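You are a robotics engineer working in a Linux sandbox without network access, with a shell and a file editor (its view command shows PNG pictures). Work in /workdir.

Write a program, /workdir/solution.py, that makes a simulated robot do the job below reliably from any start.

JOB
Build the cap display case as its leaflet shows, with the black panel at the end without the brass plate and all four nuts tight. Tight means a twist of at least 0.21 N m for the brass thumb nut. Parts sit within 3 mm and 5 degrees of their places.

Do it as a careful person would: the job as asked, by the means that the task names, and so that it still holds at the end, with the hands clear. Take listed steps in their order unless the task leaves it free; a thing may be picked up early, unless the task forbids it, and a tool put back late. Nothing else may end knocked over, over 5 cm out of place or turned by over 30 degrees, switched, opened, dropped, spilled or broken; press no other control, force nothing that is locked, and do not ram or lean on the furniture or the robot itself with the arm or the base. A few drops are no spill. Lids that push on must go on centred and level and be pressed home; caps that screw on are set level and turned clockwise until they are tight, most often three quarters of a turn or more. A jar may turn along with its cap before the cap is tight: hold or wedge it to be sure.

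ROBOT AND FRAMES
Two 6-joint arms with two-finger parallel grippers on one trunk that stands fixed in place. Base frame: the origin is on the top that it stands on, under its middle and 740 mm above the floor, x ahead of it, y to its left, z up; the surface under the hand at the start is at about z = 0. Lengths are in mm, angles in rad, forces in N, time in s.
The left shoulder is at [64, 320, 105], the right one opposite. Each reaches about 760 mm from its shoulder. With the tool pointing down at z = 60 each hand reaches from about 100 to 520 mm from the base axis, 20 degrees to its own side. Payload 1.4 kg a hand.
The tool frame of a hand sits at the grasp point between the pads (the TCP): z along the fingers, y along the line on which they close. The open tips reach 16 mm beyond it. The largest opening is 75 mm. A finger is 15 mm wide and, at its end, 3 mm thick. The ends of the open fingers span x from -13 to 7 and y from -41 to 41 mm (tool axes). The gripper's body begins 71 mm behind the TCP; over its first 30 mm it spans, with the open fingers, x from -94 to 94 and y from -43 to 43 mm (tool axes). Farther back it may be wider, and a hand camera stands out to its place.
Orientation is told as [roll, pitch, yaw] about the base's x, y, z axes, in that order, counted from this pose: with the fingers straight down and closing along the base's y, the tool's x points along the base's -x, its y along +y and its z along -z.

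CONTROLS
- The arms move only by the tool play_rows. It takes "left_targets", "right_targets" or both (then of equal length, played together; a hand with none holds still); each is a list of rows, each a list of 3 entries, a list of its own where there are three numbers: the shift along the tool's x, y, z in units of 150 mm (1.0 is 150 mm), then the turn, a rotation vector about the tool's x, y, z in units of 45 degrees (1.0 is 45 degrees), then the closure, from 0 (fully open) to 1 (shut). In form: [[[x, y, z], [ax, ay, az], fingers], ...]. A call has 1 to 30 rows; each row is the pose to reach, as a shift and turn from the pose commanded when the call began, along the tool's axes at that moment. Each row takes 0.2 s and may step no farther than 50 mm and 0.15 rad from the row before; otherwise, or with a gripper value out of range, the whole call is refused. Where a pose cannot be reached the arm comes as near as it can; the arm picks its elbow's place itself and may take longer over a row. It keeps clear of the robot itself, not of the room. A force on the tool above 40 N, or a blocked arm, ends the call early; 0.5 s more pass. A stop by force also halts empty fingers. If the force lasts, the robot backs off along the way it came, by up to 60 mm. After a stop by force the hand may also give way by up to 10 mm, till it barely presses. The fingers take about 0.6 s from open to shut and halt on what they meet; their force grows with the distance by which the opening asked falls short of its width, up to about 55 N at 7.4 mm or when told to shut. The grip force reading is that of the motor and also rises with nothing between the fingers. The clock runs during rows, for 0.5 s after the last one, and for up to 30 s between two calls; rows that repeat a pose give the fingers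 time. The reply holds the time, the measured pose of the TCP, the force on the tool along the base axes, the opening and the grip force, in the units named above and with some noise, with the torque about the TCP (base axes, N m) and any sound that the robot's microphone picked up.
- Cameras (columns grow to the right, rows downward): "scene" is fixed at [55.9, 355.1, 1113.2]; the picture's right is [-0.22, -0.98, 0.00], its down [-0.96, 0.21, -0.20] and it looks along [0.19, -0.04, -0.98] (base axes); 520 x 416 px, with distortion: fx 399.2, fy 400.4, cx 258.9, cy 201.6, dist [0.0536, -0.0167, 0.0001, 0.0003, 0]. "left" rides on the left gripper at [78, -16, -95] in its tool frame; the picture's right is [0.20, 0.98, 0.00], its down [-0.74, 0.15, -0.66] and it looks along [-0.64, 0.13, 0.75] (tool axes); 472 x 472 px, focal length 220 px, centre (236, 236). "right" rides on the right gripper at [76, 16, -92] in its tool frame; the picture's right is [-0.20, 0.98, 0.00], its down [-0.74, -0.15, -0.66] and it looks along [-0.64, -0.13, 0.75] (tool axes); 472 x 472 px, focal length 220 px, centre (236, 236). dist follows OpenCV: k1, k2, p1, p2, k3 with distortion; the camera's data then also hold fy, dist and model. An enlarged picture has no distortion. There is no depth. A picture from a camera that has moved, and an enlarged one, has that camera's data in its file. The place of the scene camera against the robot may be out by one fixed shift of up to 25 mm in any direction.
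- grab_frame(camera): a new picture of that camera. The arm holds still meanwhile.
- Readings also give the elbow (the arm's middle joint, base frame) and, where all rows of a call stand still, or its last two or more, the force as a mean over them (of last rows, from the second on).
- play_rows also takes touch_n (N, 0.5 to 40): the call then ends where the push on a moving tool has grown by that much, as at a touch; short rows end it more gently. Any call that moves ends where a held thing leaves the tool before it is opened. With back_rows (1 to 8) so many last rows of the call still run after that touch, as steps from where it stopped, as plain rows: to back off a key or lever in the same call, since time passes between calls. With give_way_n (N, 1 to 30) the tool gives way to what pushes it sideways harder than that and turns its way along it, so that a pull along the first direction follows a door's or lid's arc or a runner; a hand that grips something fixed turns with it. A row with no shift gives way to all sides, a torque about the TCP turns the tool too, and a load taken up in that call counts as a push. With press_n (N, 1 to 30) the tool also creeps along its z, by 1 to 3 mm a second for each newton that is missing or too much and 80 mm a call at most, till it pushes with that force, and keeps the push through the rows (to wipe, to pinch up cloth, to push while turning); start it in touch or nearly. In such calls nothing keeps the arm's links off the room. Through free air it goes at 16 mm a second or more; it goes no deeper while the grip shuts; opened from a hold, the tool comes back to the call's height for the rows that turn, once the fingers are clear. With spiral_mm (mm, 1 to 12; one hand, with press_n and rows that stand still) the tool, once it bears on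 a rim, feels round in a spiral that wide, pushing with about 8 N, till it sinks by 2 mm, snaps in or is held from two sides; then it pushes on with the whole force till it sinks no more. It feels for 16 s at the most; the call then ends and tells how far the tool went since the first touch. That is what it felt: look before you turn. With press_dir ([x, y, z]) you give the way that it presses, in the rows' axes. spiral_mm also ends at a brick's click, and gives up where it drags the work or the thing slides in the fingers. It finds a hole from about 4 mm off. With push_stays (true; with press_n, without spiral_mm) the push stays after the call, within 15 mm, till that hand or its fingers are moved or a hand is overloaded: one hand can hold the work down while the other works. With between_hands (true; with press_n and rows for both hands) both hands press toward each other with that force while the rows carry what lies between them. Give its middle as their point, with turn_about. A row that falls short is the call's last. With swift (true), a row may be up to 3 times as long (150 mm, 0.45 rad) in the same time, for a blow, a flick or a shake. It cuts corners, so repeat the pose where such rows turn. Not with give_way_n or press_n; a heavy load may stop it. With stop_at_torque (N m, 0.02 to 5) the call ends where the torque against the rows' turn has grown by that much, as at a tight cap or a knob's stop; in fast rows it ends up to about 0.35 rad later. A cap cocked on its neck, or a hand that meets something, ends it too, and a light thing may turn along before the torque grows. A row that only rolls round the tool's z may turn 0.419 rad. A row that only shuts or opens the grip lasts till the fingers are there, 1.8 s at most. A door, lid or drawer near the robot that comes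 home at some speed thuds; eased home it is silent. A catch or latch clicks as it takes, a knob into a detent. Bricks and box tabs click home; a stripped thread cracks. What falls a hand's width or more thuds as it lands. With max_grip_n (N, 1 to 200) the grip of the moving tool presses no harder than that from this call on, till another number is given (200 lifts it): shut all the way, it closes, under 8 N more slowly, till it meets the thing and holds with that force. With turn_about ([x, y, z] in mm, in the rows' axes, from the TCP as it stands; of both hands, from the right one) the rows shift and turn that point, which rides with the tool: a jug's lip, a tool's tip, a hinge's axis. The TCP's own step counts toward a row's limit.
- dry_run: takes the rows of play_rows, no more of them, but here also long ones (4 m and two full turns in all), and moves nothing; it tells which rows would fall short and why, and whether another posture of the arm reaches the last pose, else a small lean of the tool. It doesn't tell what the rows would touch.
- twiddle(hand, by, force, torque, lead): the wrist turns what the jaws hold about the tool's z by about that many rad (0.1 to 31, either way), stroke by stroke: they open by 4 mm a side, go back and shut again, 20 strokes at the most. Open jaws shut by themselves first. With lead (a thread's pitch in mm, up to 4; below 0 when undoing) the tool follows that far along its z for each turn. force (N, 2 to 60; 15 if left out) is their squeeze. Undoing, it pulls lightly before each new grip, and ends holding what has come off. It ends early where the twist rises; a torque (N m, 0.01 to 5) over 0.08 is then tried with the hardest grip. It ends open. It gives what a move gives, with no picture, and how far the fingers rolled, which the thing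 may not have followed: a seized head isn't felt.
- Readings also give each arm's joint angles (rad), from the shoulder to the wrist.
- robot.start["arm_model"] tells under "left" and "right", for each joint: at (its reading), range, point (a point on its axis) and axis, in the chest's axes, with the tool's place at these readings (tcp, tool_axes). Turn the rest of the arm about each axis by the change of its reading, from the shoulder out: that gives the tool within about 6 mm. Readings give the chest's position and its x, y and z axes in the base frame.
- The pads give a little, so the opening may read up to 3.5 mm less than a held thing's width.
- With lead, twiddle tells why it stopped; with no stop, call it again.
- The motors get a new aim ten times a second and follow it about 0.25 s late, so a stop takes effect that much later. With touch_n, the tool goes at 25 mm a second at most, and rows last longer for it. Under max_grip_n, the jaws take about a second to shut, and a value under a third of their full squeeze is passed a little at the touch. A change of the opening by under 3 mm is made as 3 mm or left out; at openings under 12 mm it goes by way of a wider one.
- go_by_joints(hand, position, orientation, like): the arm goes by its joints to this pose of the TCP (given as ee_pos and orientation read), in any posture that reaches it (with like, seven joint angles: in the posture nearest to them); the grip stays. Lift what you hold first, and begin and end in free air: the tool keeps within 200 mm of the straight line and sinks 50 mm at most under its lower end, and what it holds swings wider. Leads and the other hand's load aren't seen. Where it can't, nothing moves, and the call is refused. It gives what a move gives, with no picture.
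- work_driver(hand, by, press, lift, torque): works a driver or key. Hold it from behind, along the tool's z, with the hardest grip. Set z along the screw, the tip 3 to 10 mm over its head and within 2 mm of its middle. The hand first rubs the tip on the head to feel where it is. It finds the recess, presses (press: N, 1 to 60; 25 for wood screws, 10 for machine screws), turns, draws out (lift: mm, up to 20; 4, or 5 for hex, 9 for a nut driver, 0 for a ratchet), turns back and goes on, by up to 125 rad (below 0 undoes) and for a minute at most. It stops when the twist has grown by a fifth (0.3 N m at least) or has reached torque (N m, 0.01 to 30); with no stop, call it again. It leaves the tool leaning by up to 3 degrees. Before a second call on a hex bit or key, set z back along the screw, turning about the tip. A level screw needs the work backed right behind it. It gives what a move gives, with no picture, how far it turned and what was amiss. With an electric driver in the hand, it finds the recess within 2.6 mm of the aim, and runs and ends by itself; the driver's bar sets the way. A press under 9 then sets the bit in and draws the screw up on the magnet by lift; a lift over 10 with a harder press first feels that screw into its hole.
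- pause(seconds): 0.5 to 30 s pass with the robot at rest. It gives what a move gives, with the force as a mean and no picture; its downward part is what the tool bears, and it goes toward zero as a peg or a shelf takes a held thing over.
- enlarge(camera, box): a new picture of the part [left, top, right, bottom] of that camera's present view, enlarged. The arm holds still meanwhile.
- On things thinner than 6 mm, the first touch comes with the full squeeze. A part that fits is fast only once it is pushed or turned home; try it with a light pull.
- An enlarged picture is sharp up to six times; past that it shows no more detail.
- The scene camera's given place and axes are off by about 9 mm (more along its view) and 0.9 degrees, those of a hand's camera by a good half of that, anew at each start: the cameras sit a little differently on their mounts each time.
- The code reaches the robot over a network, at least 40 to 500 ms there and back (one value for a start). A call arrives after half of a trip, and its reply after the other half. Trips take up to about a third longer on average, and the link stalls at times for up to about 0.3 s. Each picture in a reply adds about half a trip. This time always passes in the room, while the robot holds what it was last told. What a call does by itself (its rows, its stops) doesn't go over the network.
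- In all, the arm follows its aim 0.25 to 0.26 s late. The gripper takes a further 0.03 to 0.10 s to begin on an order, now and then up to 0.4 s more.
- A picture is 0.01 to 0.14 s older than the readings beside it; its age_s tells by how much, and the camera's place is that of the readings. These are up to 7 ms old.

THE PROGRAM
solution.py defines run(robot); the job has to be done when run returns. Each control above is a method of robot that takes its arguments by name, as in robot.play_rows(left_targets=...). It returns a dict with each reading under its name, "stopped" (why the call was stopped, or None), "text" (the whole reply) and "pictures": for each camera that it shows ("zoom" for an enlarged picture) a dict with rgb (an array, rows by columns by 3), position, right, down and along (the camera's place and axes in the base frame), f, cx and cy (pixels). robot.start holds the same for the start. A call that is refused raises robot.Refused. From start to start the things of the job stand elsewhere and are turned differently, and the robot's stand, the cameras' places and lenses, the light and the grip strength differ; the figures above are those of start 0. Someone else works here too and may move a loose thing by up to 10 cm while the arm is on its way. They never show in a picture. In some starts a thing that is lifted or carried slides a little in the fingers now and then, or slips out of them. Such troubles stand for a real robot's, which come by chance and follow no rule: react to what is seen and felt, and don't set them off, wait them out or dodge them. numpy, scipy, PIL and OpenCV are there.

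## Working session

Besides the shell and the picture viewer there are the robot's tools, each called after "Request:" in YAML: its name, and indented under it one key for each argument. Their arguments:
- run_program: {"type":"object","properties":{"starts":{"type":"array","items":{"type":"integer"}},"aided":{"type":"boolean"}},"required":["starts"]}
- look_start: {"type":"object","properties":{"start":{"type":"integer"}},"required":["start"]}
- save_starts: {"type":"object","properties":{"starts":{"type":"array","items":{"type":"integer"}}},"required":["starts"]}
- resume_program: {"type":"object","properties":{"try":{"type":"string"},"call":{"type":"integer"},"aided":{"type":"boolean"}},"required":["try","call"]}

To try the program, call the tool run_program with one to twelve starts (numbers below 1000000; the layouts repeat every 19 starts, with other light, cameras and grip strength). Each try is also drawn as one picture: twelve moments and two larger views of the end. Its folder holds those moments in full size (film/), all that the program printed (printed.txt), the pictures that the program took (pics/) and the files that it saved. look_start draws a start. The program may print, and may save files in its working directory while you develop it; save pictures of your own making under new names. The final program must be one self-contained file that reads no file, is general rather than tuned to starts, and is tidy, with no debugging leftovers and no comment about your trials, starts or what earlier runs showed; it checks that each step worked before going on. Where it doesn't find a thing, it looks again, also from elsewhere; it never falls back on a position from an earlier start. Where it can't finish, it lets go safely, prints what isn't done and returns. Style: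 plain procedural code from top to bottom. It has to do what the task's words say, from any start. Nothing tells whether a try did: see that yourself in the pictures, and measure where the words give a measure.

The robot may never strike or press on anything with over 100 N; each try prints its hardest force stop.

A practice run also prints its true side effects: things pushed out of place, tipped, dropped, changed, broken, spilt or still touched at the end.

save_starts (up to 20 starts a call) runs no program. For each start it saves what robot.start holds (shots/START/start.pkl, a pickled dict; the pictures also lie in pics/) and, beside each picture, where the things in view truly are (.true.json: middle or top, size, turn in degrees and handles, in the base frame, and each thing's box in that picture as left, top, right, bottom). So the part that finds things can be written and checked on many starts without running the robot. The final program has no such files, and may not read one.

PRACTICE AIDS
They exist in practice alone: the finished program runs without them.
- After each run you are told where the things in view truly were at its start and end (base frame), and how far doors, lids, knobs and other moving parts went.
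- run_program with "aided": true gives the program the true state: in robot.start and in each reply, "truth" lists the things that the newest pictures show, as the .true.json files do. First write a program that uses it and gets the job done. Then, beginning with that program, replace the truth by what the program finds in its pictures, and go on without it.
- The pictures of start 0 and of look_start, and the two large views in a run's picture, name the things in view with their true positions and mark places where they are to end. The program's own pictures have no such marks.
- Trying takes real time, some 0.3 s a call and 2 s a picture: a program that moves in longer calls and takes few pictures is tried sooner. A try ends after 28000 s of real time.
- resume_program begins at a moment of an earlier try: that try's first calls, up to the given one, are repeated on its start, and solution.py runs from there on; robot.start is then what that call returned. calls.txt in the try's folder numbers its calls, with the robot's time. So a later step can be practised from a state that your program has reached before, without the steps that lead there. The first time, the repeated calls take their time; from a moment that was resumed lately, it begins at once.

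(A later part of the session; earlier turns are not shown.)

```bash
cd /workdir; cat src/p9*.py
```

```text
# ---------------------------------------------------------------- finding the parts

PLINTH_AREA, LID_AREA = (220, 430, 60, 400, 0), (200, 460, -260, 160, 0)
POST_AREA, BLOCK_AREA = (20, 450, 400, 780, 0), (280, 680, 420, 800, 0)
PANEL_AREA, NUT_AREA = (180, 500, 300, 680, 0), (60, 660, -440, 140, 0)


def parts(job, kind, built=False):
    return [thing for thing in job['things'] if thing['kind'] is kind and thing['built'] == built]


def learn_errors(job, hand):
    """Finds the plinth and learns an arm's errors from pictures of it."""
    surveys = (survey(job, PLINTH, PLINTH_AREA, (0,), views) for views in (0, 8, 14))
    for guess in (T for shots in surveys if shots for T in likely_places(shots, PLINTH, PLINTH_AREA, (0,), 1)):
        arm, points = alone(job, hand), apply(guess, corners((-150, 0, 150), (-100, 0, 100), (PLINTH_TOP,)))
        shots = look_round(arm, points, 20, portions(PLINTH, guess))
        case = calibrate(arm, shots, guess)
        log('cal', hand, np.array(DEV['cal']), guess[:2, 3], yaw_of(guess) / DEG, None if case is None else np.r_[case[:2, 3], yaw_of(case) / DEG], arm['fault'][:6])
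        if case is None: keep('cal_' + hand, shots)  # dev
        if case is not None:
            arm['lookouts'] = lookouts(arm)
            return case
    raise Trouble('the plinth is not to be seen clearly')


def plate_contrast(shots, spots):
    """How much yellower the middle of a row of spots is than its ends; None where not all of them show."""
    yellow, known = top_view(shots, NUT['tint'], spots.reshape(25, -1, 3))
    return yellow[7:18].mean() - (yellow[:4].mean() + yellow[21:].mean()) / 2 if known.all() else None


def plate_end(arm, case):
    """Tells at which end of the plinth the brass plate is: -1 for the near one, 1 for the far one."""
    spots = apply(case, corners((-164.5,), np.linspace(-60, 60, 25), (11, 15, 19)))
    sights = np.array([inv(eye @ case)[:3, 3] for eye in arm['lookouts'][1]]) - [-164.5, 0, 15]
    facing, shots = np.maximum(-sights[:, 0], 0) / norm(sights), []
    for _ in range(4):
        shots += look_round(arm, spots, 3, favour=facing ** 3)
        contrasts = [plate_contrast(views, spots) for views in [shots] + [[shot] for shot in shots]]
        log('plate', contrasts)
        keep('plate', shots)
        if any(contrast is not None and contrast > 0.08 for contrast in contrasts):
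            return -1
    if plate_contrast(shots, spots) is None:
        raise Trouble("the plinth's end is not to be seen")
    return 1


def get_ready(job):
    """Learns the errors of both arms and of the scene camera, and where the plinth is."""
    left, right = job['left'], job['right']
    for arm in left, right:
        if 'lookouts' not in arm:
            play(arm, [arm['q'] - [0, 0.5 * part, 0, 0, 0, 0] for part in eased(8)])
            restart_command(arm)
            arm['lookouts'] = lookouts(arm)
    case = job['case']['pose'] = learn_errors(job, 'left')
    DEV['frame'] = case.copy()
    job['plate'] = plate_end(left, case)
    shots = overview(job, PLINTH, near(case, 40), (0,))
    for guess in likely_places(shots, PLINTH, near(case, 70), (0,), 1):
        seen, agree, _ = fit(shots, PLINTH['shape'], guess, [0.015, 0.015, 0.05, 10, 10, 25], (14, 10, 7, 5, 3, 2))
        check('scene', PLINTH, seen, agree, shots, case)
        if agree > 0.3:
            job['scene camera'] = case @ inv(seen) @ job['scene camera']
    right['fault'][:6] = six_of(case @ inv(learn_errors(job, 'right')) @ nudge(right['fault'][:6]))
    right['lookouts'] = lookouts(right)


def find_case(job):
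    """Looks where the plinth is now, and takes all that is on it to have moved along."""
    before = job['case']['pose']
    T = search(job, job['case']['kind'], 1, PLINTH_AREA, [before])[0]
    for thing in job['things']:
        if thing['built'] or (abs((inv(before) @ thing['pose'])[:2, 3]) < (164, 116)).all():
            thing['pose'] = flat(*T[:2, 3], yaw_of(T)) @ inv(before) @ thing['pose']


def find(job, kind, count, home, allowed=lambda T: True):
    """Finds those of so many parts that are not built in yet."""
    last, built = ([thing['pose'] for thing in parts(job, kind, state)] for state in (False, True))
    found = search(job, kind, count - len(built), home, last, built, allowed)
    job['things'] = [thing for thing in job['things'] if thing['kind'] is not kind or thing['built']]
    job['things'] += [dict(kind=kind, pose=T, built=False) for T in found]


def find_posts(job):
    find(job, POST, 4, POST_AREA)


def find_block(job):
    find(job, BLOCK, 1, BLOCK_AREA)


def find_panels(job):
    """Finds the long panels first, and then the small ones in the other slots of the same rack."""
    find(job, LONG, 2, PANEL_AREA)
    longs = [panel['pose'] for panel in parts(job, LONG)]

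    def fits(T):
        (x, _), gap = (inv(longs[0]) @ T)[:2, 3], min(abs((inv(long) @ T)[1, 3]) for long in longs)
        in_rack = gap > 20 and abs(x) < 20 and abs(wrap(yaw_of(T) - yaw_of(longs[0]), np.pi)) < 0.07
        return in_rack or not PANEL_HEIGHT + 4 < T[2, 3] < PLINTH_TOP + PANEL_HEIGHT - 5
    for kind in SHORT, BLACK:
        find(job, kind, 1, near(longs[0], 140), fits)


def find_lid(job):
    find(job, LID, 1, LID_AREA)
    lid_moved(job)


def the_lid(job):
    return next(thing for thing in job['things'] if thing['kind'] is LID)


def ground_under(job, T):
    """The height of what a thing at T lies on: the lid, the plinth or the table."""
    heights = [0.0]
    for thing, top in (the_lid(job), LID_THICK), (job['case'], PLINTH_TOP):
        x, y, z = (inv(thing['pose']) @ T)[:3, 3]
        if abs(x) < 164 and abs(y) < 116 and z > top - 12:
            heights.append(thing['pose'][2, 3] + top)
    return max(heights)


def find_nuts(job):
    find(job, NUT, 4, NUT_AREA, lambda T: norm((T - the_lid(job)['pose'])[:2, 3]) > 25)
    for nut in parts(job, NUT):
        if not fallen(nut):
            nut['pose'] = flat(*nut['pose'][:2, 3], yaw_of(nut['pose']), ground_under(job, nut['pose']))


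def find_parts(job):
    for finder in find_posts, find_block, find_panels, find_lid, find_nuts:
        finder(job)
    stands = [apply(thing['pose'], thing['kind']['stand']) for thing in job['things'] if 'stand' in thing['kind']]
    job['stands'] = np.vstack(stands) * [1, 1, 0] + [0, 0, 28]


# ---------------------------------------------------------------- setting up what has fallen over

def obstacles(job, thing):
    """The tops of the other things, with the flat ones and the stands in which the tall parts came."""
    flats = [apply(other['pose'], corners(np.linspace(-164, 164, 12), np.linspace(-116, 116, 9), (top,)))
             for other, top in ((job['case'], PLINTH_TOP), (the_lid(job), LID_THICK))]
    return np.vstack([tops_but(job, thing), job['stands'], *flats])


def turn_up(job, thing):
    """Sets a fallen post or nut down on a free spot, turned as far toward upright as a hand can.
    A nut that lay upside down comes to stand on its edge first."""
    kind, tops, ground = thing['kind'], obstacles(job, thing), ground_under(job, thing['pose'])
    turns = {hand: choose_turn(job[hand], thing, ground, tops) for hand in (SIDE if kind is NUT else ['left'])}
    hand = max(turns, key=lambda hand: turns[hand][0])
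    _, grasp, seat = turns[hand]
    if grasp is None:
        raise Trouble(f"the fallen {kind['name']} is out of reach")
    log('TURN', hand, '%.2f' % _, 'from', thing['pose'][:3, 3], thing['pose'][:3, 2], 'tilt %.0f' % (np.arccos(-(thing['pose'] @ grasp)[2, 2]) / DEG), 'to', seat[:3, 3], seat[:3, 2], 'tilt %.0f' % (np.arccos(-(seat @ grasp)[2, 2]) / DEG))
    move_over(alone(job, hand), thing, grasp, seat, tops)
    x, y, _ = apply(seat, kind['box'].mean(0))
    thing['pose'] = flat(x, y, yaw_of(seat @ grasp @ pose(DOWN)), -kind['box'][:, 2].min())


def push_room(T, tops):
    """How far the wide open fingers, from their tips to their roots, stay from things that stand higher."""
    outline = [(7, 39, 12), (-13, 39, 12), (7, 47, -10), (-35, 43, -10), (-60, 47, -32)]
    spots = apply(T, np.vstack([outline, np.multiply(outline, [1, -1, 1])]))[:, None]
    return (norm((spots - tops)[..., :2]) + 99 * (spots[..., 2] > tops[:, 2])).min() - 9


def begin_push(job, thing, finger, tracks, best_x):
    """Chooses among the tracks, in the case's frame, for the tip of the open hand's left (1) or right (-1) finger.
    Sets that tip down at the start of the track, and gives the tool's poses along it."""
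    arm, tops, options = alone(job, 'left'), np.vstack([tops_but(job, thing), job['stands']]), []
    for track, tilt in itertools.product(tracks, np.arange(2, 33, 10) * DEG):
        turn = rx(-finger * 6 * DEG) @ ry(-tilt) @ DOWN
        way = [job['case']['pose'] @ pose(turn, tip) @ shift(-7, -37.5 * finger, -16) for tip in track]
        easy = min(min(ease(arm, T, tops, 30), push_room(T, tops) / 100, 0.08) for T in way[::3])
        price = abs(track[0][0] - best_x) / 2000 + tilt / 30 + arm['whim'] * arm['dice'].random() / 20
        options += [(easy - price, way)] if easy > 0 else []
    if not options:
        raise Trouble(f"the fallen {thing['kind']['name']} is out of reach")
    way = max(options, key=lambda option: option[0])[1]
    log('PUSH', finger, len(options), '%.3f' % max(o[0] for o in options), 'tip', apply(inv(job['case']['pose']) @ way[0], (7, 37.5 * finger, 16)), 'tilt %.0f' % (np.arccos(-way[0][2, 2]) / DEG), 'best x %.0f' % best_x)
    set_grip(arm, 75.5)
    go_to(arm, up(30) @ way[0])
    close_in(arm, up(6) @ way[0])
    glide(arm, up(-3) @ way[0], 3, rest=2)
    log('TOUCH', (tool_now(arm) - way[0])[:3, 3], arm['force'])
    dev_look(job, 'touch')  # dev
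    return way


def push_off(job, thing, edge):
    """Pushes a panel, whose inner edge is propped on the plinth, off it."""
    depths = np.where(abs(edge[:, 0]) < 164, 116 - edge[:, 1], -99)
    length = depths.max() + 12
    tracks = [np.linspace((x, y - 7, max(z - 6, PLINTH_TOP)), (x, y + length, max(z - 6, PLINTH_TOP)), 7)
              for x, y, z in edge if abs(x) < 125]
    way = begin_push(job, thing, -1, tracks, edge[depths > depths.max() - 10, 0].mean())
    relax(job['left'])
    haul(job['left'], way[-1])
    thing['pose'] = shift(*job['case']['pose'][:3, 1] * length) @ thing['pose']


def pry_up(job, thing, edge):
    """Pushes a panel by its outer edge against the plinth and swings it up, till it leans on the plinth's side."""
    arm, case, tracks, foot = job['left'], job['case']['pose'], [], 117.5
    for x, y, z in edge[abs(edge[:, 0]) < 125]:
        z = z - 4 if z > 10 else 0
        angles = np.linspace(np.arcsin(min(z / PANEL_HEIGHT, 1)), 97 * DEG, 25)
        arc = [x, foot, 0] + PANEL_HEIGHT * np.c_[0 * angles, np.cos(angles), np.sin(angles)]
        tracks.append(np.vstack([np.linspace((x, y + 7, z), arc[0], 6), arc]))
    way = begin_push(job, thing, 1, tracks, edge[:, 0].mean())
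    tip, touch = (7, 37.5, 16), (tool_now(arm) - way[0])[2, 3]
    glide(arm, up(touch) @ way[5], 5)
    path = []
    for k, T in enumerate([up(touch) @ way[5]] * 5 + way[7:]):
        x, y, z = apply(inv(case) @ T, tip)
        force = case[:3, :3] @ [0, foot - y, -z] / PANEL_HEIGHT * min(k + 1, 4.5)
        path.append(joints_for(arm, T) + give(arm, joints_for(arm, T), tip, force))
    play(arm, path)
    log('ARC', apply(inv(case) @ tool_now(arm), tip), arm['force'])
    thing['pose'] = case @ pose(rx(5 * DEG), (edge[:, 0].mean(), foot - 8, PANEL_HEIGHT - 1))


def stand_panel(job, thing):
    """Brings a panel that has fallen beside the case a step nearer to standing there."""
    T, kind, arm = inv(job['case']['pose']) @ thing['pose'], thing['kind'], job['left']
    edges = [apply(T @ up(z), kind['tops'][1:-1]) for z in (0, -PANEL_HEIGHT)]
    inner, outer = sorted(edges, key=lambda edge: edge[:, 1].mean())
    log('FALLEN', 'inner', inner[[0, -1]].ravel().round(), 'outer', outer[[0, -1]].ravel().round())
    if abs(T[0, 0]) < 0.7 or not 0 < inner[:, 1].mean() < 300 or abs(T[0, 3]) > 160:
        raise Trouble(f"the fallen {kind['name']} lies where it can't be stood up")
    if inner[:, 2].mean() > PLINTH_TOP - 4 and inner[:, 1].min() < 120:
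        push_off(job, thing, inner)
    else:
        pry_up(job, thing, outer)
    relax(arm)
    glide(arm, up(30) @ tool_aim(arm), 5)
    dev_look(job, 'after')  # dev


def set_upright(job, kind, finder):
    """Turns up the parts of a kind that have fallen over, looking after each turn how they have come to rest."""
    for _ in range(10):
        thing = next(filter(fallen, parts(job, kind)), None)
        if thing is None:
            return
        (turn_up if 'handles' in kind else stand_panel)(job, thing)
        finder(job)
    raise Trouble(f"the {kind['name']} does not stay upright")


# ---------------------------------------------------------------- making room

WORK_PLACE, LID_PLACE = flat(310, 95, 15 * DEG), flat(356, -163, 9 * DEG)


def on_lid(lid_pose, nut):
    """Whether a nut lies on the lid, clear of its knob and its holes."""
    x, y, z = (inv(lid_pose) @ nut['pose'])[:3, 3]
    return abs(x) < 120 and abs(y) < 85 and z > -5 and np.hypot(x, y) > 55


def on_rod(job, nut, rod):
    x, y, z = (inv(job['case']['pose']) @ nut['pose'])[:3, 3]
    return np.hypot(x - rod[0], y - rod[1]) < 4.5 and z > POST_TOP - 5


def gather_nuts(job):
    """Lays the nuts on the lid, which will bring them within the left hand's reach."""
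    set_upright(job, NUT, find_nuts)
    lid, nuts = the_lid(job)['pose'], parts(job, NUT)
    places = [lid @ shift(*spot) for spot in corners((-60, 60), (-48, 48), (LID_THICK,))]
    for nut in nuts:
        if not on_lid(lid, nut) and not any(on_rod(job, nut, rod) for rod in RODS):
            place = max(places, key=lambda T: min(min(norm((T - other['pose'])[:2, 3]), 60) for other in nuts))
            tops = tops_but(job, nut)
            choices = {hand: choose_grasp(job[hand], NUT, nut['pose'], place, tops, 60, 16) for hand in SIDE}
            hand = max(choices, key=lambda hand: choices[hand][0])
            move_over(alone(job, hand), nut, *choices[hand][1:], tops)


def lid_moved(job):
    """Takes the nuts on the lid to have come along with it since this was last done."""
    now = the_lid(job)['pose']
    for nut in parts(job, NUT):
        if on_lid(job['lid pose'], nut):
            nut['pose'] = now @ inv(job['lid pose']) @ nut['pose']
    job['lid pose'] = now


def slide_lid(job):
    """Slides the lid, with the nuts on it, out of the plinth's way."""
    gather_nuts(job)
    arm, lid = alone(job, 'right'), the_lid(job)
    grasp = choose_grasp(arm, dict(LID, fold=1), lid['pose'], LID_PLACE, tops_but(job, lid), 40, 40)[1]
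    grip_thing(arm, lid, grasp)
    haul(arm, pose(lid['pose'][:3, :3], LID_PLACE[:3, 3]) @ grasp)
    glide(arm, LID_PLACE @ grasp, 8, rest=1)
    let_go(arm, LID['opening'])
    T, _ = locate(arm, LID, LID_PLACE)
    lid['pose'] = LID_PLACE if T is None else T
    lid_moved(job)
    if T is None:
        raise Trouble('the lid is not where it was slid to')


def drag_plinth(job, handle, thickness, move):
    """Drags the plinth by its peg or a rod; handle is the point of it for the pads."""
    arm, case = alone(job, 'left'), job['case']
    start, way, tops = apply(case['pose'], handle), np.arctan2(move[1], move[0]), tops_but(job, case)

    def grip_with(tilt, side):
        return pointing(start, tilt * DEG, way + side * DEG) @ shift(*-PADS)

    def worth(choice):
        eases = [ease(arm, shift(*part * move, 0) @ grip_with(*choice), tops, 50) for part in (0, 0.5, 1.1)]
        return min(*eases, 0.15) - choice[0] / 1000 - abs(abs(choice[1]) - 90) / 1000
    grip = grip_with(*max(itertools.product((0, 10, 20, 30), (-120, -90, -60, 60, 90, 120)), key=worth))
    log('drag', handle, move, 'tilt', np.arccos(-grip[2, 2]) / DEG, ease(arm, grip, tops, 50), ease(arm, shift(*move, 0) @ grip, tops, 50))
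    grasp = inv(case['pose']) @ grip
    hover(arm, case, grasp, 36)
    close_in(arm, case['pose'] @ grasp)
    set_grip(arm, 0)
    log('gripped', arm['width'])
    if not holds(arm, thickness):
        raise Trouble('the plinth is not in the fingers')
    haul(arm, shift(*move, 0) @ grip)
    lever = (start - case['pose'][:3, 3])[:2]
    turn = (lever[0] * move[1] - lever[1] * move[0]) / (135 ** 2 + lever @ lever)
    case['pose'] = flat(*apply(tool_now(arm), PADS)[:2], yaw_of(case['pose']) + turn) @ shift(-handle[0], -handle[1], 0)
    let_go(arm, 36)
    find_case(job)


def move_plinth(job):
    """Brings the plinth to where the left hand reaches all four rods from above."""
    pivot, rod = (80, 54, 0), (*RODS[2], 118)
    for tolerance in range(8, 16):
        case = job['case']['pose']
        off, turn = (apply(WORK_PLACE, pivot) - apply(case, pivot))[:2], wrap(yaw_of(WORK_PLACE) - yaw_of(case))
        log('plinth', six_of(inv(WORK_PLACE) @ case) * [57, 57, 57, 1, 1, 1], off, turn / DEG)
        if norm(apply(case, PLINTH['tops'])[:, :2] - apply(WORK_PLACE, PLINTH['tops'])[:, :2]).max() < tolerance:
            return
        rod_off = (apply(WORK_PLACE, rod) - apply(case, rod))[:2]
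        if norm(off) > 6 + 60 * abs(turn) or norm(rod_off) < 6:
            drag_plinth(job, (-job['plate'] * PEG_OFFSET, 0, 35), 12.0, off)
        else:
            drag_plinth(job, rod, 5.5, rod_off)
    raise Trouble('the plinth does not come to a place where the arm reaches all of it')


# ---------------------------------------------------------------- building

WATCHING = {'left': pointing((320, 340, 260), 55 * DEG, -40 * DEG, -30 * DEG),
            'right': pointing((240, -170, 310), 55 * DEG, 70 * DEG)}


def build_in(job, hand, kind, seat, lift, entry, tips):
    """Puts a part at its seat on the plinth while the other hand's camera watches.
    One that is there already but not down is taken up again."""
    arm, seat, things = job[hand], job['case']['pose'] @ seat, parts(job, kind)
    stand_by(job[OTHER[hand]], WATCHING[OTHER[hand]])

    def worth(thing):
        return choose_grasp(arm, kind, thing['pose'], seat, tops_but(job, thing), lift, entry + 8)[0]
    begun = [thing for thing in things if norm((thing['pose'] - seat)[:2, 3]) < 6]
    thing = max(begun or things, key=worth)
    if begun and -5 < thing['pose'][2, 3] - seat[2, 3] < entry - 50:
        set_again(job, arm, thing, seat, np.array(tips, float))
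    else:
        carry(job, arm, thing, seat, lift, entry, np.array(tips, float))
    confirm(job, arm, thing)
    thing['built'] = True


def add_to_case(job, edges, place):
    """Makes a part's edges count as the case's from now on."""
    kind = job['case']['kind']
    job['case']['kind'] = dict(kind, shape=joined(kind['shape'], edges, place))


def put_block(job):
    build_in(job, 'left', BLOCK, flat(-job['plate'] * PEG_OFFSET, 0, 0, PLINTH_TOP), 40, 18, [(0, 0, 0)])


def put_post(job, rod):
    set_upright(job, POST, find_posts)
    build_in(job, 'left', POST, flat(*rod, 0, POST_TOP), 70, 142, [(0, 0, -POST_HEIGHT)])
    add_to_case(job, post_shape(2.0), (*rod, POST_TOP))


def put_panel(job, kind, seat):
    set_upright(job, kind, find_panels)
    ends = corners((kind['box'][:, 0].min(), kind['box'][:, 0].max()), (0,), (-PANEL_HEIGHT,))
    build_in(job, 'left', kind, up(PLINTH_TOP + PANEL_HEIGHT) @ seat, 130, 120, ends)


def put_end_panel(job, kind):
    end = job['plate'] * (-1 if kind is BLACK else 1)
    put_panel(job, kind, flat(146 * end, 0, np.pi / 2))


def put_lid(job):
    gather_nuts(job)
    lift = max(170 - the_lid(job)['pose'][2, 3], 30)
    build_in(job, 'right', LID, up(POST_TOP), lift, ROD_TOP - POST_TOP, [(*rod, 0) for rod in RODS])
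    lid_moved(job)
    add_to_case(job, frame_shape(), (0, 0, POST_TOP))


def put_nut(job, rod):
    """Takes a nut from the lid, sets it on the rod and turns it tight.  One that is on the rod is turned on."""
    gather_nuts(job)
    arm, seat = alone(job, 'left'), flat(*apply(job['case']['pose'], (*rod, 0))[:2], 0, NUT_SEAT)
    nut = min(parts(job, NUT), key=lambda nut: norm((nut['pose'] - seat)[:3, 3]))
    tops = tops_but(job, nut)
    tilt, first, last = best_stroke(arm, seat, tops)
    heading = (2 * first + last) / 3
    grasp = nut_grasp(tilt, heading)
    log('stroke', np.array([tilt, heading, first, last]) / DEG)
    if on_rod(job, nut, rod):
        turns = 0.8
        set_grip(arm, NUT['opening'])
        go_to(arm, up(30) @ seat @ nut_grasp(tilt, last))
        close_in(arm, up(turns) @ seat @ nut_grasp(tilt, last))
    else:
        turns = THREAD_TURNS - (heading - last) / (2 * np.pi)
        places = [flat(*nut['pose'][:2, 3], turn, NUT_SEAT) for turn in np.linspace(-1.5, 1.5, 21)]
        nut['pose'] = max(places, key=lambda T: ease_of_taking(arm, NUT, T @ grasp, tops, 40) - abs(yaw_of(T)) / 50)
        take(arm, nut, grasp)
        keep_trying(arm, lambda: start_nut(job, arm, seat, tilt, heading, last))
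    nut['pose'], arm['thing'] = seat, None
    screw_down(arm, seat, turns, tilt, first, last)
    let_go(arm, NUT['opening'])
    confirm(job, arm, nut)
    nut['built'] = True


# ---------------------------------------------------------------- the job

def plan():
    """The steps in their order: what each does, its function and arguments, and how its parts are found again."""
    steps = [('finding the plinth', get_ready, (), ()), ('finding the parts', find_parts, (), ()),
             ('gathering the nuts', gather_nuts, (), (find_lid, find_nuts)),
             ('sliding the lid aside', slide_lid, (), (find_lid, find_nuts)),
             ('setting the plinth ready', move_plinth, (), (find_case,)),
             ('the cap block', put_block, (), (find_case, move_plinth, find_block))]
    steps += [(f'post {n}', put_post, (RODS[k],), (find_case, find_posts)) for n, k in enumerate((0, 3, 1, 2), 1)]
    steps += [(f"the {kind['name']}", put_end_panel, (kind,), (find_case, find_panels)) for kind in (SHORT, BLACK)]
    steps += [('long panel 1', put_panel, (LONG, flat(0, -98)), (find_case, find_panels)),
              ('long panel 2', put_panel, (LONG, flat(0, 98)), (find_case, find_panels)),
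              ('the lid', put_lid, (), (find_case, find_lid, find_nuts)),
              ('finding the closed case', find_case, (), ())]
    return steps + [(f'nut {n}', put_nut, (rod,), (find_case, find_nuts)) for n, rod in enumerate(RODS, 1)]


def failures(robot):
    """The ways in which a step may fail; a fit to pictures that show nothing of use ends in a ValueError."""
    return Trouble, robot.Refused, ValueError


def clear_hands(job):
    """Puts down what the hands hold and takes them out of the way."""
    for arm in job['left'], job['right']:
        for tries in range(4):
            try:
                arm['thing'] = arm['thing'] if tries < 2 else None
                put_down(arm)
                park(arm)
                break
            except failures(arm['robot']):
                log('CLEAR', sys.exc_info()[1])
                continue


def attempt(job, step, arguments, finders):
    """Does a step, looking anew after each failure.  Gives what went wrong in the end, or None."""
    problem = None
    for _ in range(7):
        job['left']['whim'] = job['right']['whim'] = 0.5 if problem else 0.0
        try:
            for finder in finders if problem else ():
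                finder(job)
            step(job, *arguments)
            return None
        except failures(job['left']['robot']) as trouble:
            log('TROUBLE', trouble)
            if DEV.get('halt') or problem == str(trouble) and 'not to be seen' in problem and 'fingers' not in problem: return str(trouble)  # dev
            problem = str(trouble)
            clear_hands(job)
    return problem


def run(robot):
    robot = Proxy(robot)  # dev
    case = dict(kind=PLINTH, pose=None, built=True)  # dev
    #final case, scene = dict(kind=PLINTH, pose=None, built=True), robot.start['pictures']['scene']
    job = {} if RESUME else {'scene picture': robot.start['pictures']['scene'], 'left': new_arm(robot, 'left'), 'right': new_arm(robot, 'right'), 'case': case, 'things': [case], 'scene camera': camera_pose(robot.start['pictures']['scene'])}  # dev
    #final job = {'left': new_arm(robot, 'left'), 'right': new_arm(robot, 'right'), 'case': case, 'things': [case],
    #final        'scene picture': scene, 'scene camera': camera_pose(scene)}
    first = restore(job, robot)  # dev
    steps = plan()
    exec(PRE)  # dev
    for k, (_, step, arguments, finders) in enumerate(steps):
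        if k < first: continue  # dev
        if k > LAST: break  # dev
        log('STEP', k, steps[k][0])
        problem = attempt(job, step, arguments, finders)
        if problem:
            print(f"Not done: {', '.join(name for name, *_ in steps[k:])}; {problem}.")
            break
        checkpoint(job, k + 1)
    else:
        print('The case is built and its four nuts are tight.')
    clear_hands(job)
    finish()
```

```bash
cd /workdir; cat src/p8.py
```

```text
# ---------------------------------------------------------------- taking and putting

def tops_but(job, thing):
    return np.vstack([apply(other['pose'], other['kind']['tops']) for other in job['things'] if other is not thing])


def fallen(thing):
    return thing['pose'][2, 2] < 0.7


def close_in(arm, goal):
    """Comes down the last stretch with open fingers."""
    glide(arm, up(14) @ goal, 10, rest=1)
    trim(arm)
    settle(arm, goal, 1.2)


def hover(arm, thing, grasp, opening):
    """Brings the open hand over a thing for a last look that it is still there."""
    kind = thing['kind']
    set_grip(arm, opening)
    go_to(arm, up(45) @ thing['pose'] @ grasp)
    shot = shoot(arm, portions(kind, thing['pose']))
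    doubt, changes = [*np.divide(kind['lean'], 6), 0.01, 1.2, 1.2, 0.2], [kind.get('sways', []) + LATTICE]
    T, agree = best_fit([shot], dict(kind, changes=changes), thing['pose'], doubt, (6, 4, 3, 2, 1.5))
    check('hover', kind, T, agree, [shot], thing['pose'])
    if agree < kind['sure'] - 0.15:
        raise Trouble(f"the {kind['name']} is no longer in its place")
    thing['pose'] = T


def holds(arm, width):
    return arm['grip'] == 1 and max(width - 4.5, 0.8) < arm['width'] < width + 3


def check_hold(arm, kind):
    if not holds(arm, kind['width']):
        log('WIDTH', arm['width'])
        raise Trouble(f"the {kind['name']} is not in the fingers")


def grip_thing(arm, thing, grasp):
    hover(arm, thing, grasp, thing['kind']['opening'])
    close_in(arm, thing['pose'] @ grasp)
    set_grip(arm, 0)
    log('gripped', arm['width'], six_of(inv(thing['pose'] @ grasp) @ tool_now(arm)) * [57, 57, 57, 1, 1, 1])
    check_hold(arm, thing['kind'])


def take(arm, thing, grasp):
    """Grips a thing and lifts it off."""
    kind = thing['kind']
    grip_thing(arm, thing, grasp)
    arm['thing'], arm['held'] = thing, inv(grasp)
    arm['bias'] = arm['bias'] + give(arm, arm['aim'], apply(arm['held'], kind['box'].mean(0)), [0, 0, kind['weight']])
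    glide(arm, up(30) @ thing['pose'] @ grasp, 6, rest=1)
    log('lifted', (tool_now(arm) - tool_aim(arm))[:3, 3], arm['force'], arm['width'])
    check_hold(arm, kind)
    trim(arm)


def let_go(arm, opening):
    relax(arm)
    set_grip(arm, opening)
    arm['thing'] = None
    glide(arm, up(30) @ tool_aim(arm), 8)


def haul(arm, goal):
    """Pulls what the fingers hold along the table, leading the joints more and more till it follows."""
    for _ in range(30):
        left = (goal - tool_now(arm))[:2, 3]
        if norm(left) < 3.5:
            return
        if norm(arm['force']) > 28:
            break
        trim(arm, 1)
        arm['aim'] = arm['q']
        glide(arm, shift(*-left * max(1 - 18 / norm(left), 0), 0) @ goal, 8, rest=1)
    log('haul', left, tool_now(arm)[2, 3] - goal[2, 3], arm['bias'] * 1000, arm['force'], arm['torque'])
    raise Trouble('it does not slide')


def shot_at_case(job, arm, close_ups):
    """A shot whose camera's place is put right by where the case shows in it, and how well the case agrees."""
    shot, case = shoot(arm, close_ups), job['case']['pose']
    seen, agree = best_fit([shot], job['case']['kind'], case, [0.002] * 3 + [1.2] * 3, (5, 3, 2, 1.5))
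    check('case_' + arm['hand'], job['case']['kind'], seen, agree, [shot], case)
    return dict(shot, eye=case @ inv(seen) @ shot['eye']), agree


def fit_load(shots, kind, tool, held):
    """The pose of a held thing, which may have slid down or pivoted between the pads, and its agreement."""
    slides = [up(-z) for z in np.arange(0, kind['tops'][:, 2].max() - apply(inv(held), PADS)[2] + 9, 4)]
    pivots = [inv(held) @ pivoted(np.eye(4), angle * DEG) @ held for angle in (-4, 4, -8, 8)]
    best, T, agree = tool @ held, None, -1
    for changes in slides, pivots:
        for guess in [best @ change for change in changes]:
            seen, share, _ = fit(shots, kind['shape'], guess, [0.02] * 3 + [2] * 3, (8, 5, 3, 2, 1.5))
            if share > agree + 0.015:
                best, T, agree = guess, seen, share
    return T, agree


def look_at_load(job, arm, targets):
    """Finds how the arm holds its load, as the hands' cameras show it against the case.
    A nut is too well hidden for the other hand's camera."""
    kind, guess = arm['thing']['kind'], tool_now(arm) @ arm['held']
    close_ups = [target + corners((-20, 20), (-20, 20), (-15, 25)) for target in targets] + portions(kind, guess)
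    arms = [arm] if kind is NUT else [arm, job[OTHER[arm['hand']]]]
    shots, case_agrees = zip(*[shot_at_case(job, each, close_ups) for each in arms])
    T, agree = fit_load(shots, kind, tool_now(arm), arm['held'])
    check('held', kind, T, agree, shots, guess, held=arm['held'])
    if len(arms) > 1 and max(case_agrees) < 0.3:
        raise Trouble('the plinth is no longer in its place')
    if agree < 0.35:
        raise Trouble(f"the {kind['name']} is not to be seen in the fingers")
    arm['held'] = inv(tool_now(arm)) @ T


def hold_over(arm, seat, height):
    """Holds the load still at a height over its seat."""
    go_to(arm, up(height + 4) @ seat @ inv(arm['held']))
    trim(arm)
    settle(arm, up(height) @ seat @ inv(arm['held']), 2)
    check_hold(arm, arm['thing']['kind'])


def bring_over(job, arm, seat, entry, tips):
    """Brings the load to just over entry, with a look at it from higher up and another from there.
    Gives the tool's pose with the load seated, and its tips in the tool's frame."""
    gaps = [gap for gap in range(14, 33, 2) if leeway(arm, up(entry + gap + 4) @ seat @ inv(arm['held'])) > 0.01]
    go_to(arm, up(entry + max(gaps, default=8) + 4) @ seat @ inv(arm['held']))
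    check_hold(arm, arm['thing']['kind'])
    look_at_load(job, arm, apply(up(entry) @ seat, tips))
    hold_over(arm, seat, entry + 8)
    look_at_load(job, arm, apply(up(entry) @ seat, tips))
    return seat @ inv(arm['held']), apply(arm['held'], tips)


def off_line(arm, seated, tips):
    """How far these points of the tool are, at the most, beside their places when the tool is at seated."""
    return norm((apply(tool_now(arm), tips) - apply(seated, tips))[:, :2]).max()


def height_over(arm, seated, tips):
    """How high these points of the tool are over their places when the tool is at seated."""
    return (apply(tool_now(arm), tips) - apply(seated, tips))[:, 2]


def displaced(seated, tips, moves):
    """The tool's pose seated, changed so that its points tips make these moves (as nearly as they can)."""
    points = apply(seated, tips)
    middle, moves = points.mean(0), np.broadcast_to(moves, points.shape)
    levers = np.vstack([np.cross(lever, np.eye(3)) for lever in points - middle])
    turn = np.linalg.lstsq(levers, (moves - moves.mean(0)).ravel(), rcond=None)[0]
    return shift(*middle + moves.mean(0)) @ pose(rot(turn)) @ shift(*-middle) @ seated


def stir(arm, seated, tips, radius):
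    """Presses the held thing down lightly, moves it round in a circle and turns it to and fro."""
    level, middle = up(height_over(arm, seated, tips).mean() - 1.5) @ seated, apply(seated, tips).mean(0)
    twist, path = radius / (norm(tips - tips.mean(0)).max() + 60), []
    for turn in np.linspace(0, 4 * np.pi, 26):
        part = min(turn / 2, 1, 2 * np.pi - turn / 2)
        move = flat(*(middle + rz(turn) @ [radius * part, 0, 0])[:2], part * twist * np.sin(1.5 * turn))
        path.append(joints_for(arm, move @ shift(*-middle[:2], 0) @ level))
    play(arm, path, give(arm, arm['q'], tips.mean(0), [0, 0, -3.5]))


def lower(arm, seated, tips, low, patience=5):
    """Lowers the held thing to at most low over its seat, stirring it where it stalls.  Tells whether it got there."""
    stalls = 0
    while True:
        height = height_over(arm, seated, tips).max()
        log('lower %.1f' % height, (apply(tool_now(arm), tips) - apply(seated, tips)).round(1).tolist()[:2], arm['force'], arm['width'])
        if off_line(arm, seated, tips) > 8:
            return False
        if height < low:
            return True
        glide(arm, up(max(height - 24, low - 6)) @ seated, 3 if height < low + 10 else 5, rest=1)
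        if height_over(arm, seated, tips).max() > max(height - 1.5, low):
            stalls += 1
            if stalls > patience:
                return False
            log('STIR', stalls, height_over(arm, seated, tips))
            stir(arm, seated, tips, 2 + stalls)


def feed(arm, seated, tips, entry, depth):
    """Lowers the load by depth onto the rod or peg that ends at entry; where it stalls, tries a little beside."""
    ahead = rz(yaw_of(seated @ pose(DOWN)))
    for aside in (-0.3, 0), (-1.8, 0), (1.2, 0), (-0.5, 1.3), (-0.5, -1.3), (-3.3, 0), (2.7, 0):
        beside = shift(*ahead @ [*aside, 0]) @ seated
        settle(arm, up(entry + 3) @ beside, 0.5 if len(tips) == 1 else 1, tips)
        if lower(arm, beside, tips, entry - depth, 1):
            return
        log('PECK', aside)
    raise Trouble('it does not go on')


def thread_panel(arm, seated, tips, entry):
    """Feeds a panel's far corner into its slot, and then the near one."""
    along = seated[:3, :3] @ (tips[0] - tips[1]) / norm(tips[0] - tips[1])
    axes = np.array([along, np.cross([0, 0, 1], along), [0, 0, 1]])

    def corners_now():
        return (apply(tool_now(arm), tips) - apply(seated, tips)) @ axes.T - [0, 0, entry]

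    def held_at(ahead, sides, heights):
        return displaced(seated, tips, np.c_[[ahead] * 2, sides, np.add(heights, entry)] @ axes)

    def sweep(ahead, swings, heights):
        turns = np.linspace(0, 2 * np.pi, int(4 * max(swings)) + 5)
        play(arm, [joints_for(arm, held_at(ahead, np.sin(turn) * np.array(swings), heights)) for turn in turns])

    def drops(corner, ahead, sides, heights):
        glide(arm, held_at(ahead, sides, heights), 3, rest=1)
        log('corner', corner, sides, corners_now().round(1).tolist(), arm['force'])
        if corners_now()[corner, 2] > -3.5:
            sweep(ahead, (5 - 5 * corner, 5), heights)
            log('swept', corners_now().round(1).tolist(), arm['force'])
        return corners_now()[corner, 2] < -3.5

    for ahead, side in (-1, 0), (-2, 0), (-3, 1.2), (-3, -1.2):
        settle(arm, held_at(ahead, (side, side), (3, 14)), 0.6, tips[:1])
        if drops(0, ahead, (side, side), (-8, 3)):
            break
    else:
        raise Trouble('the panel does not go into its far slot')
    for side in 0, 0, 1.2, -1.2:
        glide(arm, held_at(1, (0, side), (-9, 4)), 3)
        sweep(3.5, (2.5, 0), (-9, 4))
        ahead, far_side, _ = corners_now()[0]
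        log('pushed', corners_now().round(1).tolist(), arm['force'])
        settle(arm, held_at(ahead, (far_side, side), (-9, 3)), 0.7, tips[1:])
        if drops(1, ahead + 2, (far_side, side), (-13, -8)):
            return
    raise Trouble('the panel does not go into its near slot')


def thread(job, arm, seat, entry, tips):
    """Brings the load's tips onto their rods or into their slots, which begin at entry over the seat,
    and a low thing all the way down, a tall one a third of the way."""
    seated, spots = bring_over(job, arm, seat, entry, tips)
    if len(tips) == 2:
        thread_panel(arm, seated, spots, entry)
    else:
        feed(arm, seated, spots, entry, 4.5)
    if not lower(arm, seated, spots, 2 * entry / 3 + 4 if entry > 50 else 4.5):
        raise Trouble('it does not go down')
    if entry > 50:
        look_at_load(job, arm, apply(up(entry) @ seat, tips))
        log('half way %.1f' % off_line(arm, seat @ inv(arm['held']), apply(arm['held'], tips)))
        if off_line(arm, seat @ inv(arm['held']), apply(arm['held'], tips)) > 10.5:
            raise Trouble('it has gone down beside its place')


def guide_post(arm, seat, tops, stage):
    """Guides the held post down its rod in two stages.  Before each the hand pivots on it as far as the arm needs."""
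    for low in stage, 0:
        angle = best_pivot(arm, up(low) @ seat @ inv(arm['held']), tops, stage)[1]
        log('pivot', angle / DEG)
        if angle:
            set_grip(arm, 0, 10)
            glide(arm, pivoted(tool_aim(arm), angle), 8, rest=2)
            set_grip(arm, 0)
        post = pivoted(tool_now(arm), -angle) @ arm['held']
        arm['held'] = inv(tool_now(arm)) @ flat(*seat[:2, 3], yaw_of(post), post[2, 3])
        lower(arm, seat @ inv(arm['held']), PADS[None], low + 4.5)


def keep_trying(arm, action):
    """Does something with the load in the hand, again where it fails while the load is still there."""
    for left in 3, 2, 1, 0:
        try:
            return action()
        except Trouble:
            log('AGAIN', sys.exc_info()[1])
            if not left or not holds(arm, arm['thing']['kind']['width']):
                raise


def move_over(arm, thing, grasp, seat, tops):
    """Takes a thing and sets it down at seat.  Where the way is free it is carried low, so that it can't fall far."""
    take(arm, thing, grasp)
    way = [up(40) @ between(thing['pose'] @ grasp, seat @ grasp, part) for part in np.linspace(0, 1, 30)]
    if all(T[2, 3] < 75 and T[1, 3] > -360 and ease_of_taking(arm, thing['kind'], T, tops, 0) > 0.01 for T in way):
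        log('low way')
        glide(arm, way[0])
        glide(arm, way[-1], 25)
    keep_trying(arm, lambda: hold_over(arm, seat, 8))
    thing['pose'], arm['thing'] = seat, None
    lower(arm, seat @ grasp, PADS[None], 4.5)
    let_go(arm, thing['kind']['opening'])


def carry(job, arm, thing, seat, lift, entry, tips):
    """Takes a thing and puts it at seat.  Its points tips have to be threaded from entry over the seat on."""
    kind, tops = thing['kind'], tops_but(job, thing)
    _, grasp, seat = choose_grasp(arm, kind, thing['pose'], seat, tops, lift, entry + 8)
    log('grasp', kind['name'], '%.2f tilt %.0f' % (_, np.arccos(-grasp[2, 2]) / DEG), apply(grasp, PADS))
    take(arm, thing, grasp)
    tips = tips[np.argsort(-apply(arm['held'], tips)[:, 2])]
    keep_trying(arm, lambda: thread(job, arm, seat, entry, tips))
    thing['pose'], arm['thing'] = seat, None
    if kind is POST:
        guide_post(arm, seat, tops, entry / 3)
    else:
        lower(arm, seat @ inv(arm['held']), apply(arm['held'], tips), 4.5)
    log('DOWN' if height_over(arm, seat @ inv(arm['held']), apply(arm['held'], tips)).max() < 4.5 else 'NOT DOWN')
    let_go(arm, kind['opening'])


def set_again(job, arm, thing, seat, tips):
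    """Takes a tall thing that is on its rod or in its slots already, turns it true and sets it down."""
    kind, yaw = thing['kind'], yaw_of(thing['pose'])
    seat = flat(*seat[:2, 3], yaw - wrap(yaw - yaw_of(seat), 2 * np.pi / kind['fold']), seat[2, 3])
    grasp = choose_grasp(arm, dict(kind, fold=1), thing['pose'], seat, tops_but(job, thing), 30, 30)[1]
    take(arm, thing, grasp)
    glide(arm, up(30) @ seat @ grasp, 6, rest=1)
    thing['pose'], arm['thing'] = seat, None
    lower(arm, seat @ grasp, apply(inv(grasp), tips), 4.5)
    let_go(arm, kind['opening'])


def put_back(arm):
    """Sets the load back where it was taken; where it stalls, tries a little beside."""
    place, foot = arm['thing']['pose'], [(0, 0, arm['thing']['kind']['box'][:, 2].min() + 8)]
    if not fallen(arm['thing']):
        place = flat(*apply(place, foot)[0, :2], yaw_of(place), place[2, 3])
    seated, tips = place @ inv(arm['held']), apply(arm['held'], foot)
    go_to(arm, up(50) @ seated)
    trim(arm)
    for aside in 0, 2, -2, 4, -4, 0:
        settle(arm, up(45) @ seated @ shift(0, aside, 0), 0.7, tips)
        log('PUT BACK', aside)
        if lower(arm, seated @ shift(0, aside, 0), tips, 4.5, 1):
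            return


def put_down(arm):
    """Puts back what the hand still holds, and opens it.  A thing that it has lost is taken to be under it."""
    thing = arm['thing']
    if thing and holds(arm, thing['kind']['width']):
        put_back(arm)
    elif thing:
        under = tool_now(arm) @ arm['held']
        if norm((under - thing['pose'])[:2, 3]) > 12:
            thing['pose'] = flat(*under[:2, 3], yaw_of(under), thing['kind']['rests'])
    if arm['grip'] == 1:
        let_go(arm, min(arm['width'] + 20, 75))
    rise(arm)


def confirm(job, arm, thing):
    """Checks in a picture, and if in doubt in more, that a thing sits where it was put."""
    kind, seat = thing['kind'], thing['pose']

    def in_place(T):
        return norm((inv(seat) @ T)[:3, 3] * [kind['width'] > 5, 1, 1]) < 4
    shot, _ = shot_at_case(job, arm, portions(kind, seat))
    T, agree, _ = fit([shot], kind['shape'], seat, [0.004] * 3 + [1.5] * 3, (4, 3, 2, 1.5))
    check('confirm', kind, T, agree, [shot], seat)
    if agree > kind['sure'] and in_place(T):
        return
    by_edges = {key: value for key, value in kind.items() if key != 'plain'}
    T, _ = locate(arm, dict(by_edges, changes=[[up(z) for z in (4, 8, 12, 16)]]), seat, 8)
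    if T is None or not in_place(T):
        thing['pose'] = seat if T is None else T
        raise Trouble(f"the {kind['name']} does not sit in its place")


# ---------------------------------------------------------------- screwing

def best_stroke(arm, seat, tops):
    """The tilt, and the first and last heading, with which the hand swings farthest round a rod."""
    headings = np.arctan2(*(seat[:3, 3] - shoulder(arm['hand']))[1::-1]) + np.arange(55, -56, -5) * DEG
    strokes = []
    for tilt in np.arange(15, 41, 5) * DEG:
        easy = [ease(arm, seat @ nut_grasp(tilt, heading), tops, 20) > 0.06 for heading in headings]
        labels, count = ndimage.label(easy)
        strokes += [(tilt, *headings[labels == k + 1][[0, -1]]) for k in range(count)]
    if not strokes:
        raise Trouble('the rod is out of reach')
    return max(strokes, key=lambda stroke: stroke[1] - stroke[2] - 0.6 * stroke[0])


def swing(arm, nut_place, tilt, start, end, push=0.0):
    """Swings the hand round the nut's axis from one heading to another."""
    headings = np.linspace(start, end, int(abs(end - start) / 0.135) + 2)
    play(arm, [joints_for(arm, nut_place @ nut_grasp(tilt, heading)) for heading in [*headings[1:], end]], push)


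def start_nut(job, arm, seat, tilt, heading, last):
    """Sets the held nut on the tip of its rod, turns it in under a light push and feels that the thread holds it."""
    seated, tips = bring_over(job, arm, seat, ROD_TOP - seat[2, 3], np.zeros((1, 3)))
    feed(arm, seated, tips, ROD_TOP - seat[2, 3], 2.2)
    level, places = up(height_over(arm, seated, tips)[0]) @ seated, []
    for side in 7, -7, 0:
        glide(arm, level @ shift(0, side, 0), 4, rest=1)
        places.append(apply(tool_now(arm), tips)[0])
    log('captive', norm(places[0] - places[1]))
    if norm(places[0] - places[1]) > 8:
        raise Trouble('the nut does not sit on its rod')
    swing(arm, up(THREAD_TURNS) @ seat, tilt, heading, last, give(arm, arm['q'], PADS, [0, 0, -4]))
    turned, height = tool_aim(arm), apply(tool_now(arm), tips)[0, 2]
    glide(arm, up(9) @ turned, 4, rest=1)
    rise_by = apply(tool_now(arm), tips)[0, 2] - height
    log('pulled %.1f from %.1f' % (rise_by, height - seat[2, 3]), arm['force'])
    if rise_by > 6.5:
        raise Trouble('the thread does not take the nut')
    glide(arm, turned, 4, rest=1)


def screw_down(arm, seat, turns, tilt, first, last):
    """Turns a nut down its rod, about so many turns: in whole strokes with a light grip, then bit by bit
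    till the twist says that it is tight.  The hand begins at the last heading of a stroke."""
    while turns > -THREAD_TURNS - 1:
        place, near_end = up(max(turns, 0)) @ seat, turns < 0.9
        set_grip(arm, 38)
        swing(arm, place, tilt, last, first)
        trim(arm, 0.4)
        set_grip(arm, 0, 200 if near_end else 15)
        check_hold(arm, NUT)
        headings = np.linspace(first, last, int((first - last) / (7 * DEG)) + 2 if near_end else 2)
        for start, end in zip(headings, headings[1:]):
            turns -= (start - end) / (2 * np.pi)
            swing(arm, place, tilt, start, end)
            log('twist %.2f' % turns, arm['torque'][2], arm['width'])
            if near_end and arm['torque'][2] > 0.46:
                return
    raise Trouble('the nut does not get tight')
```

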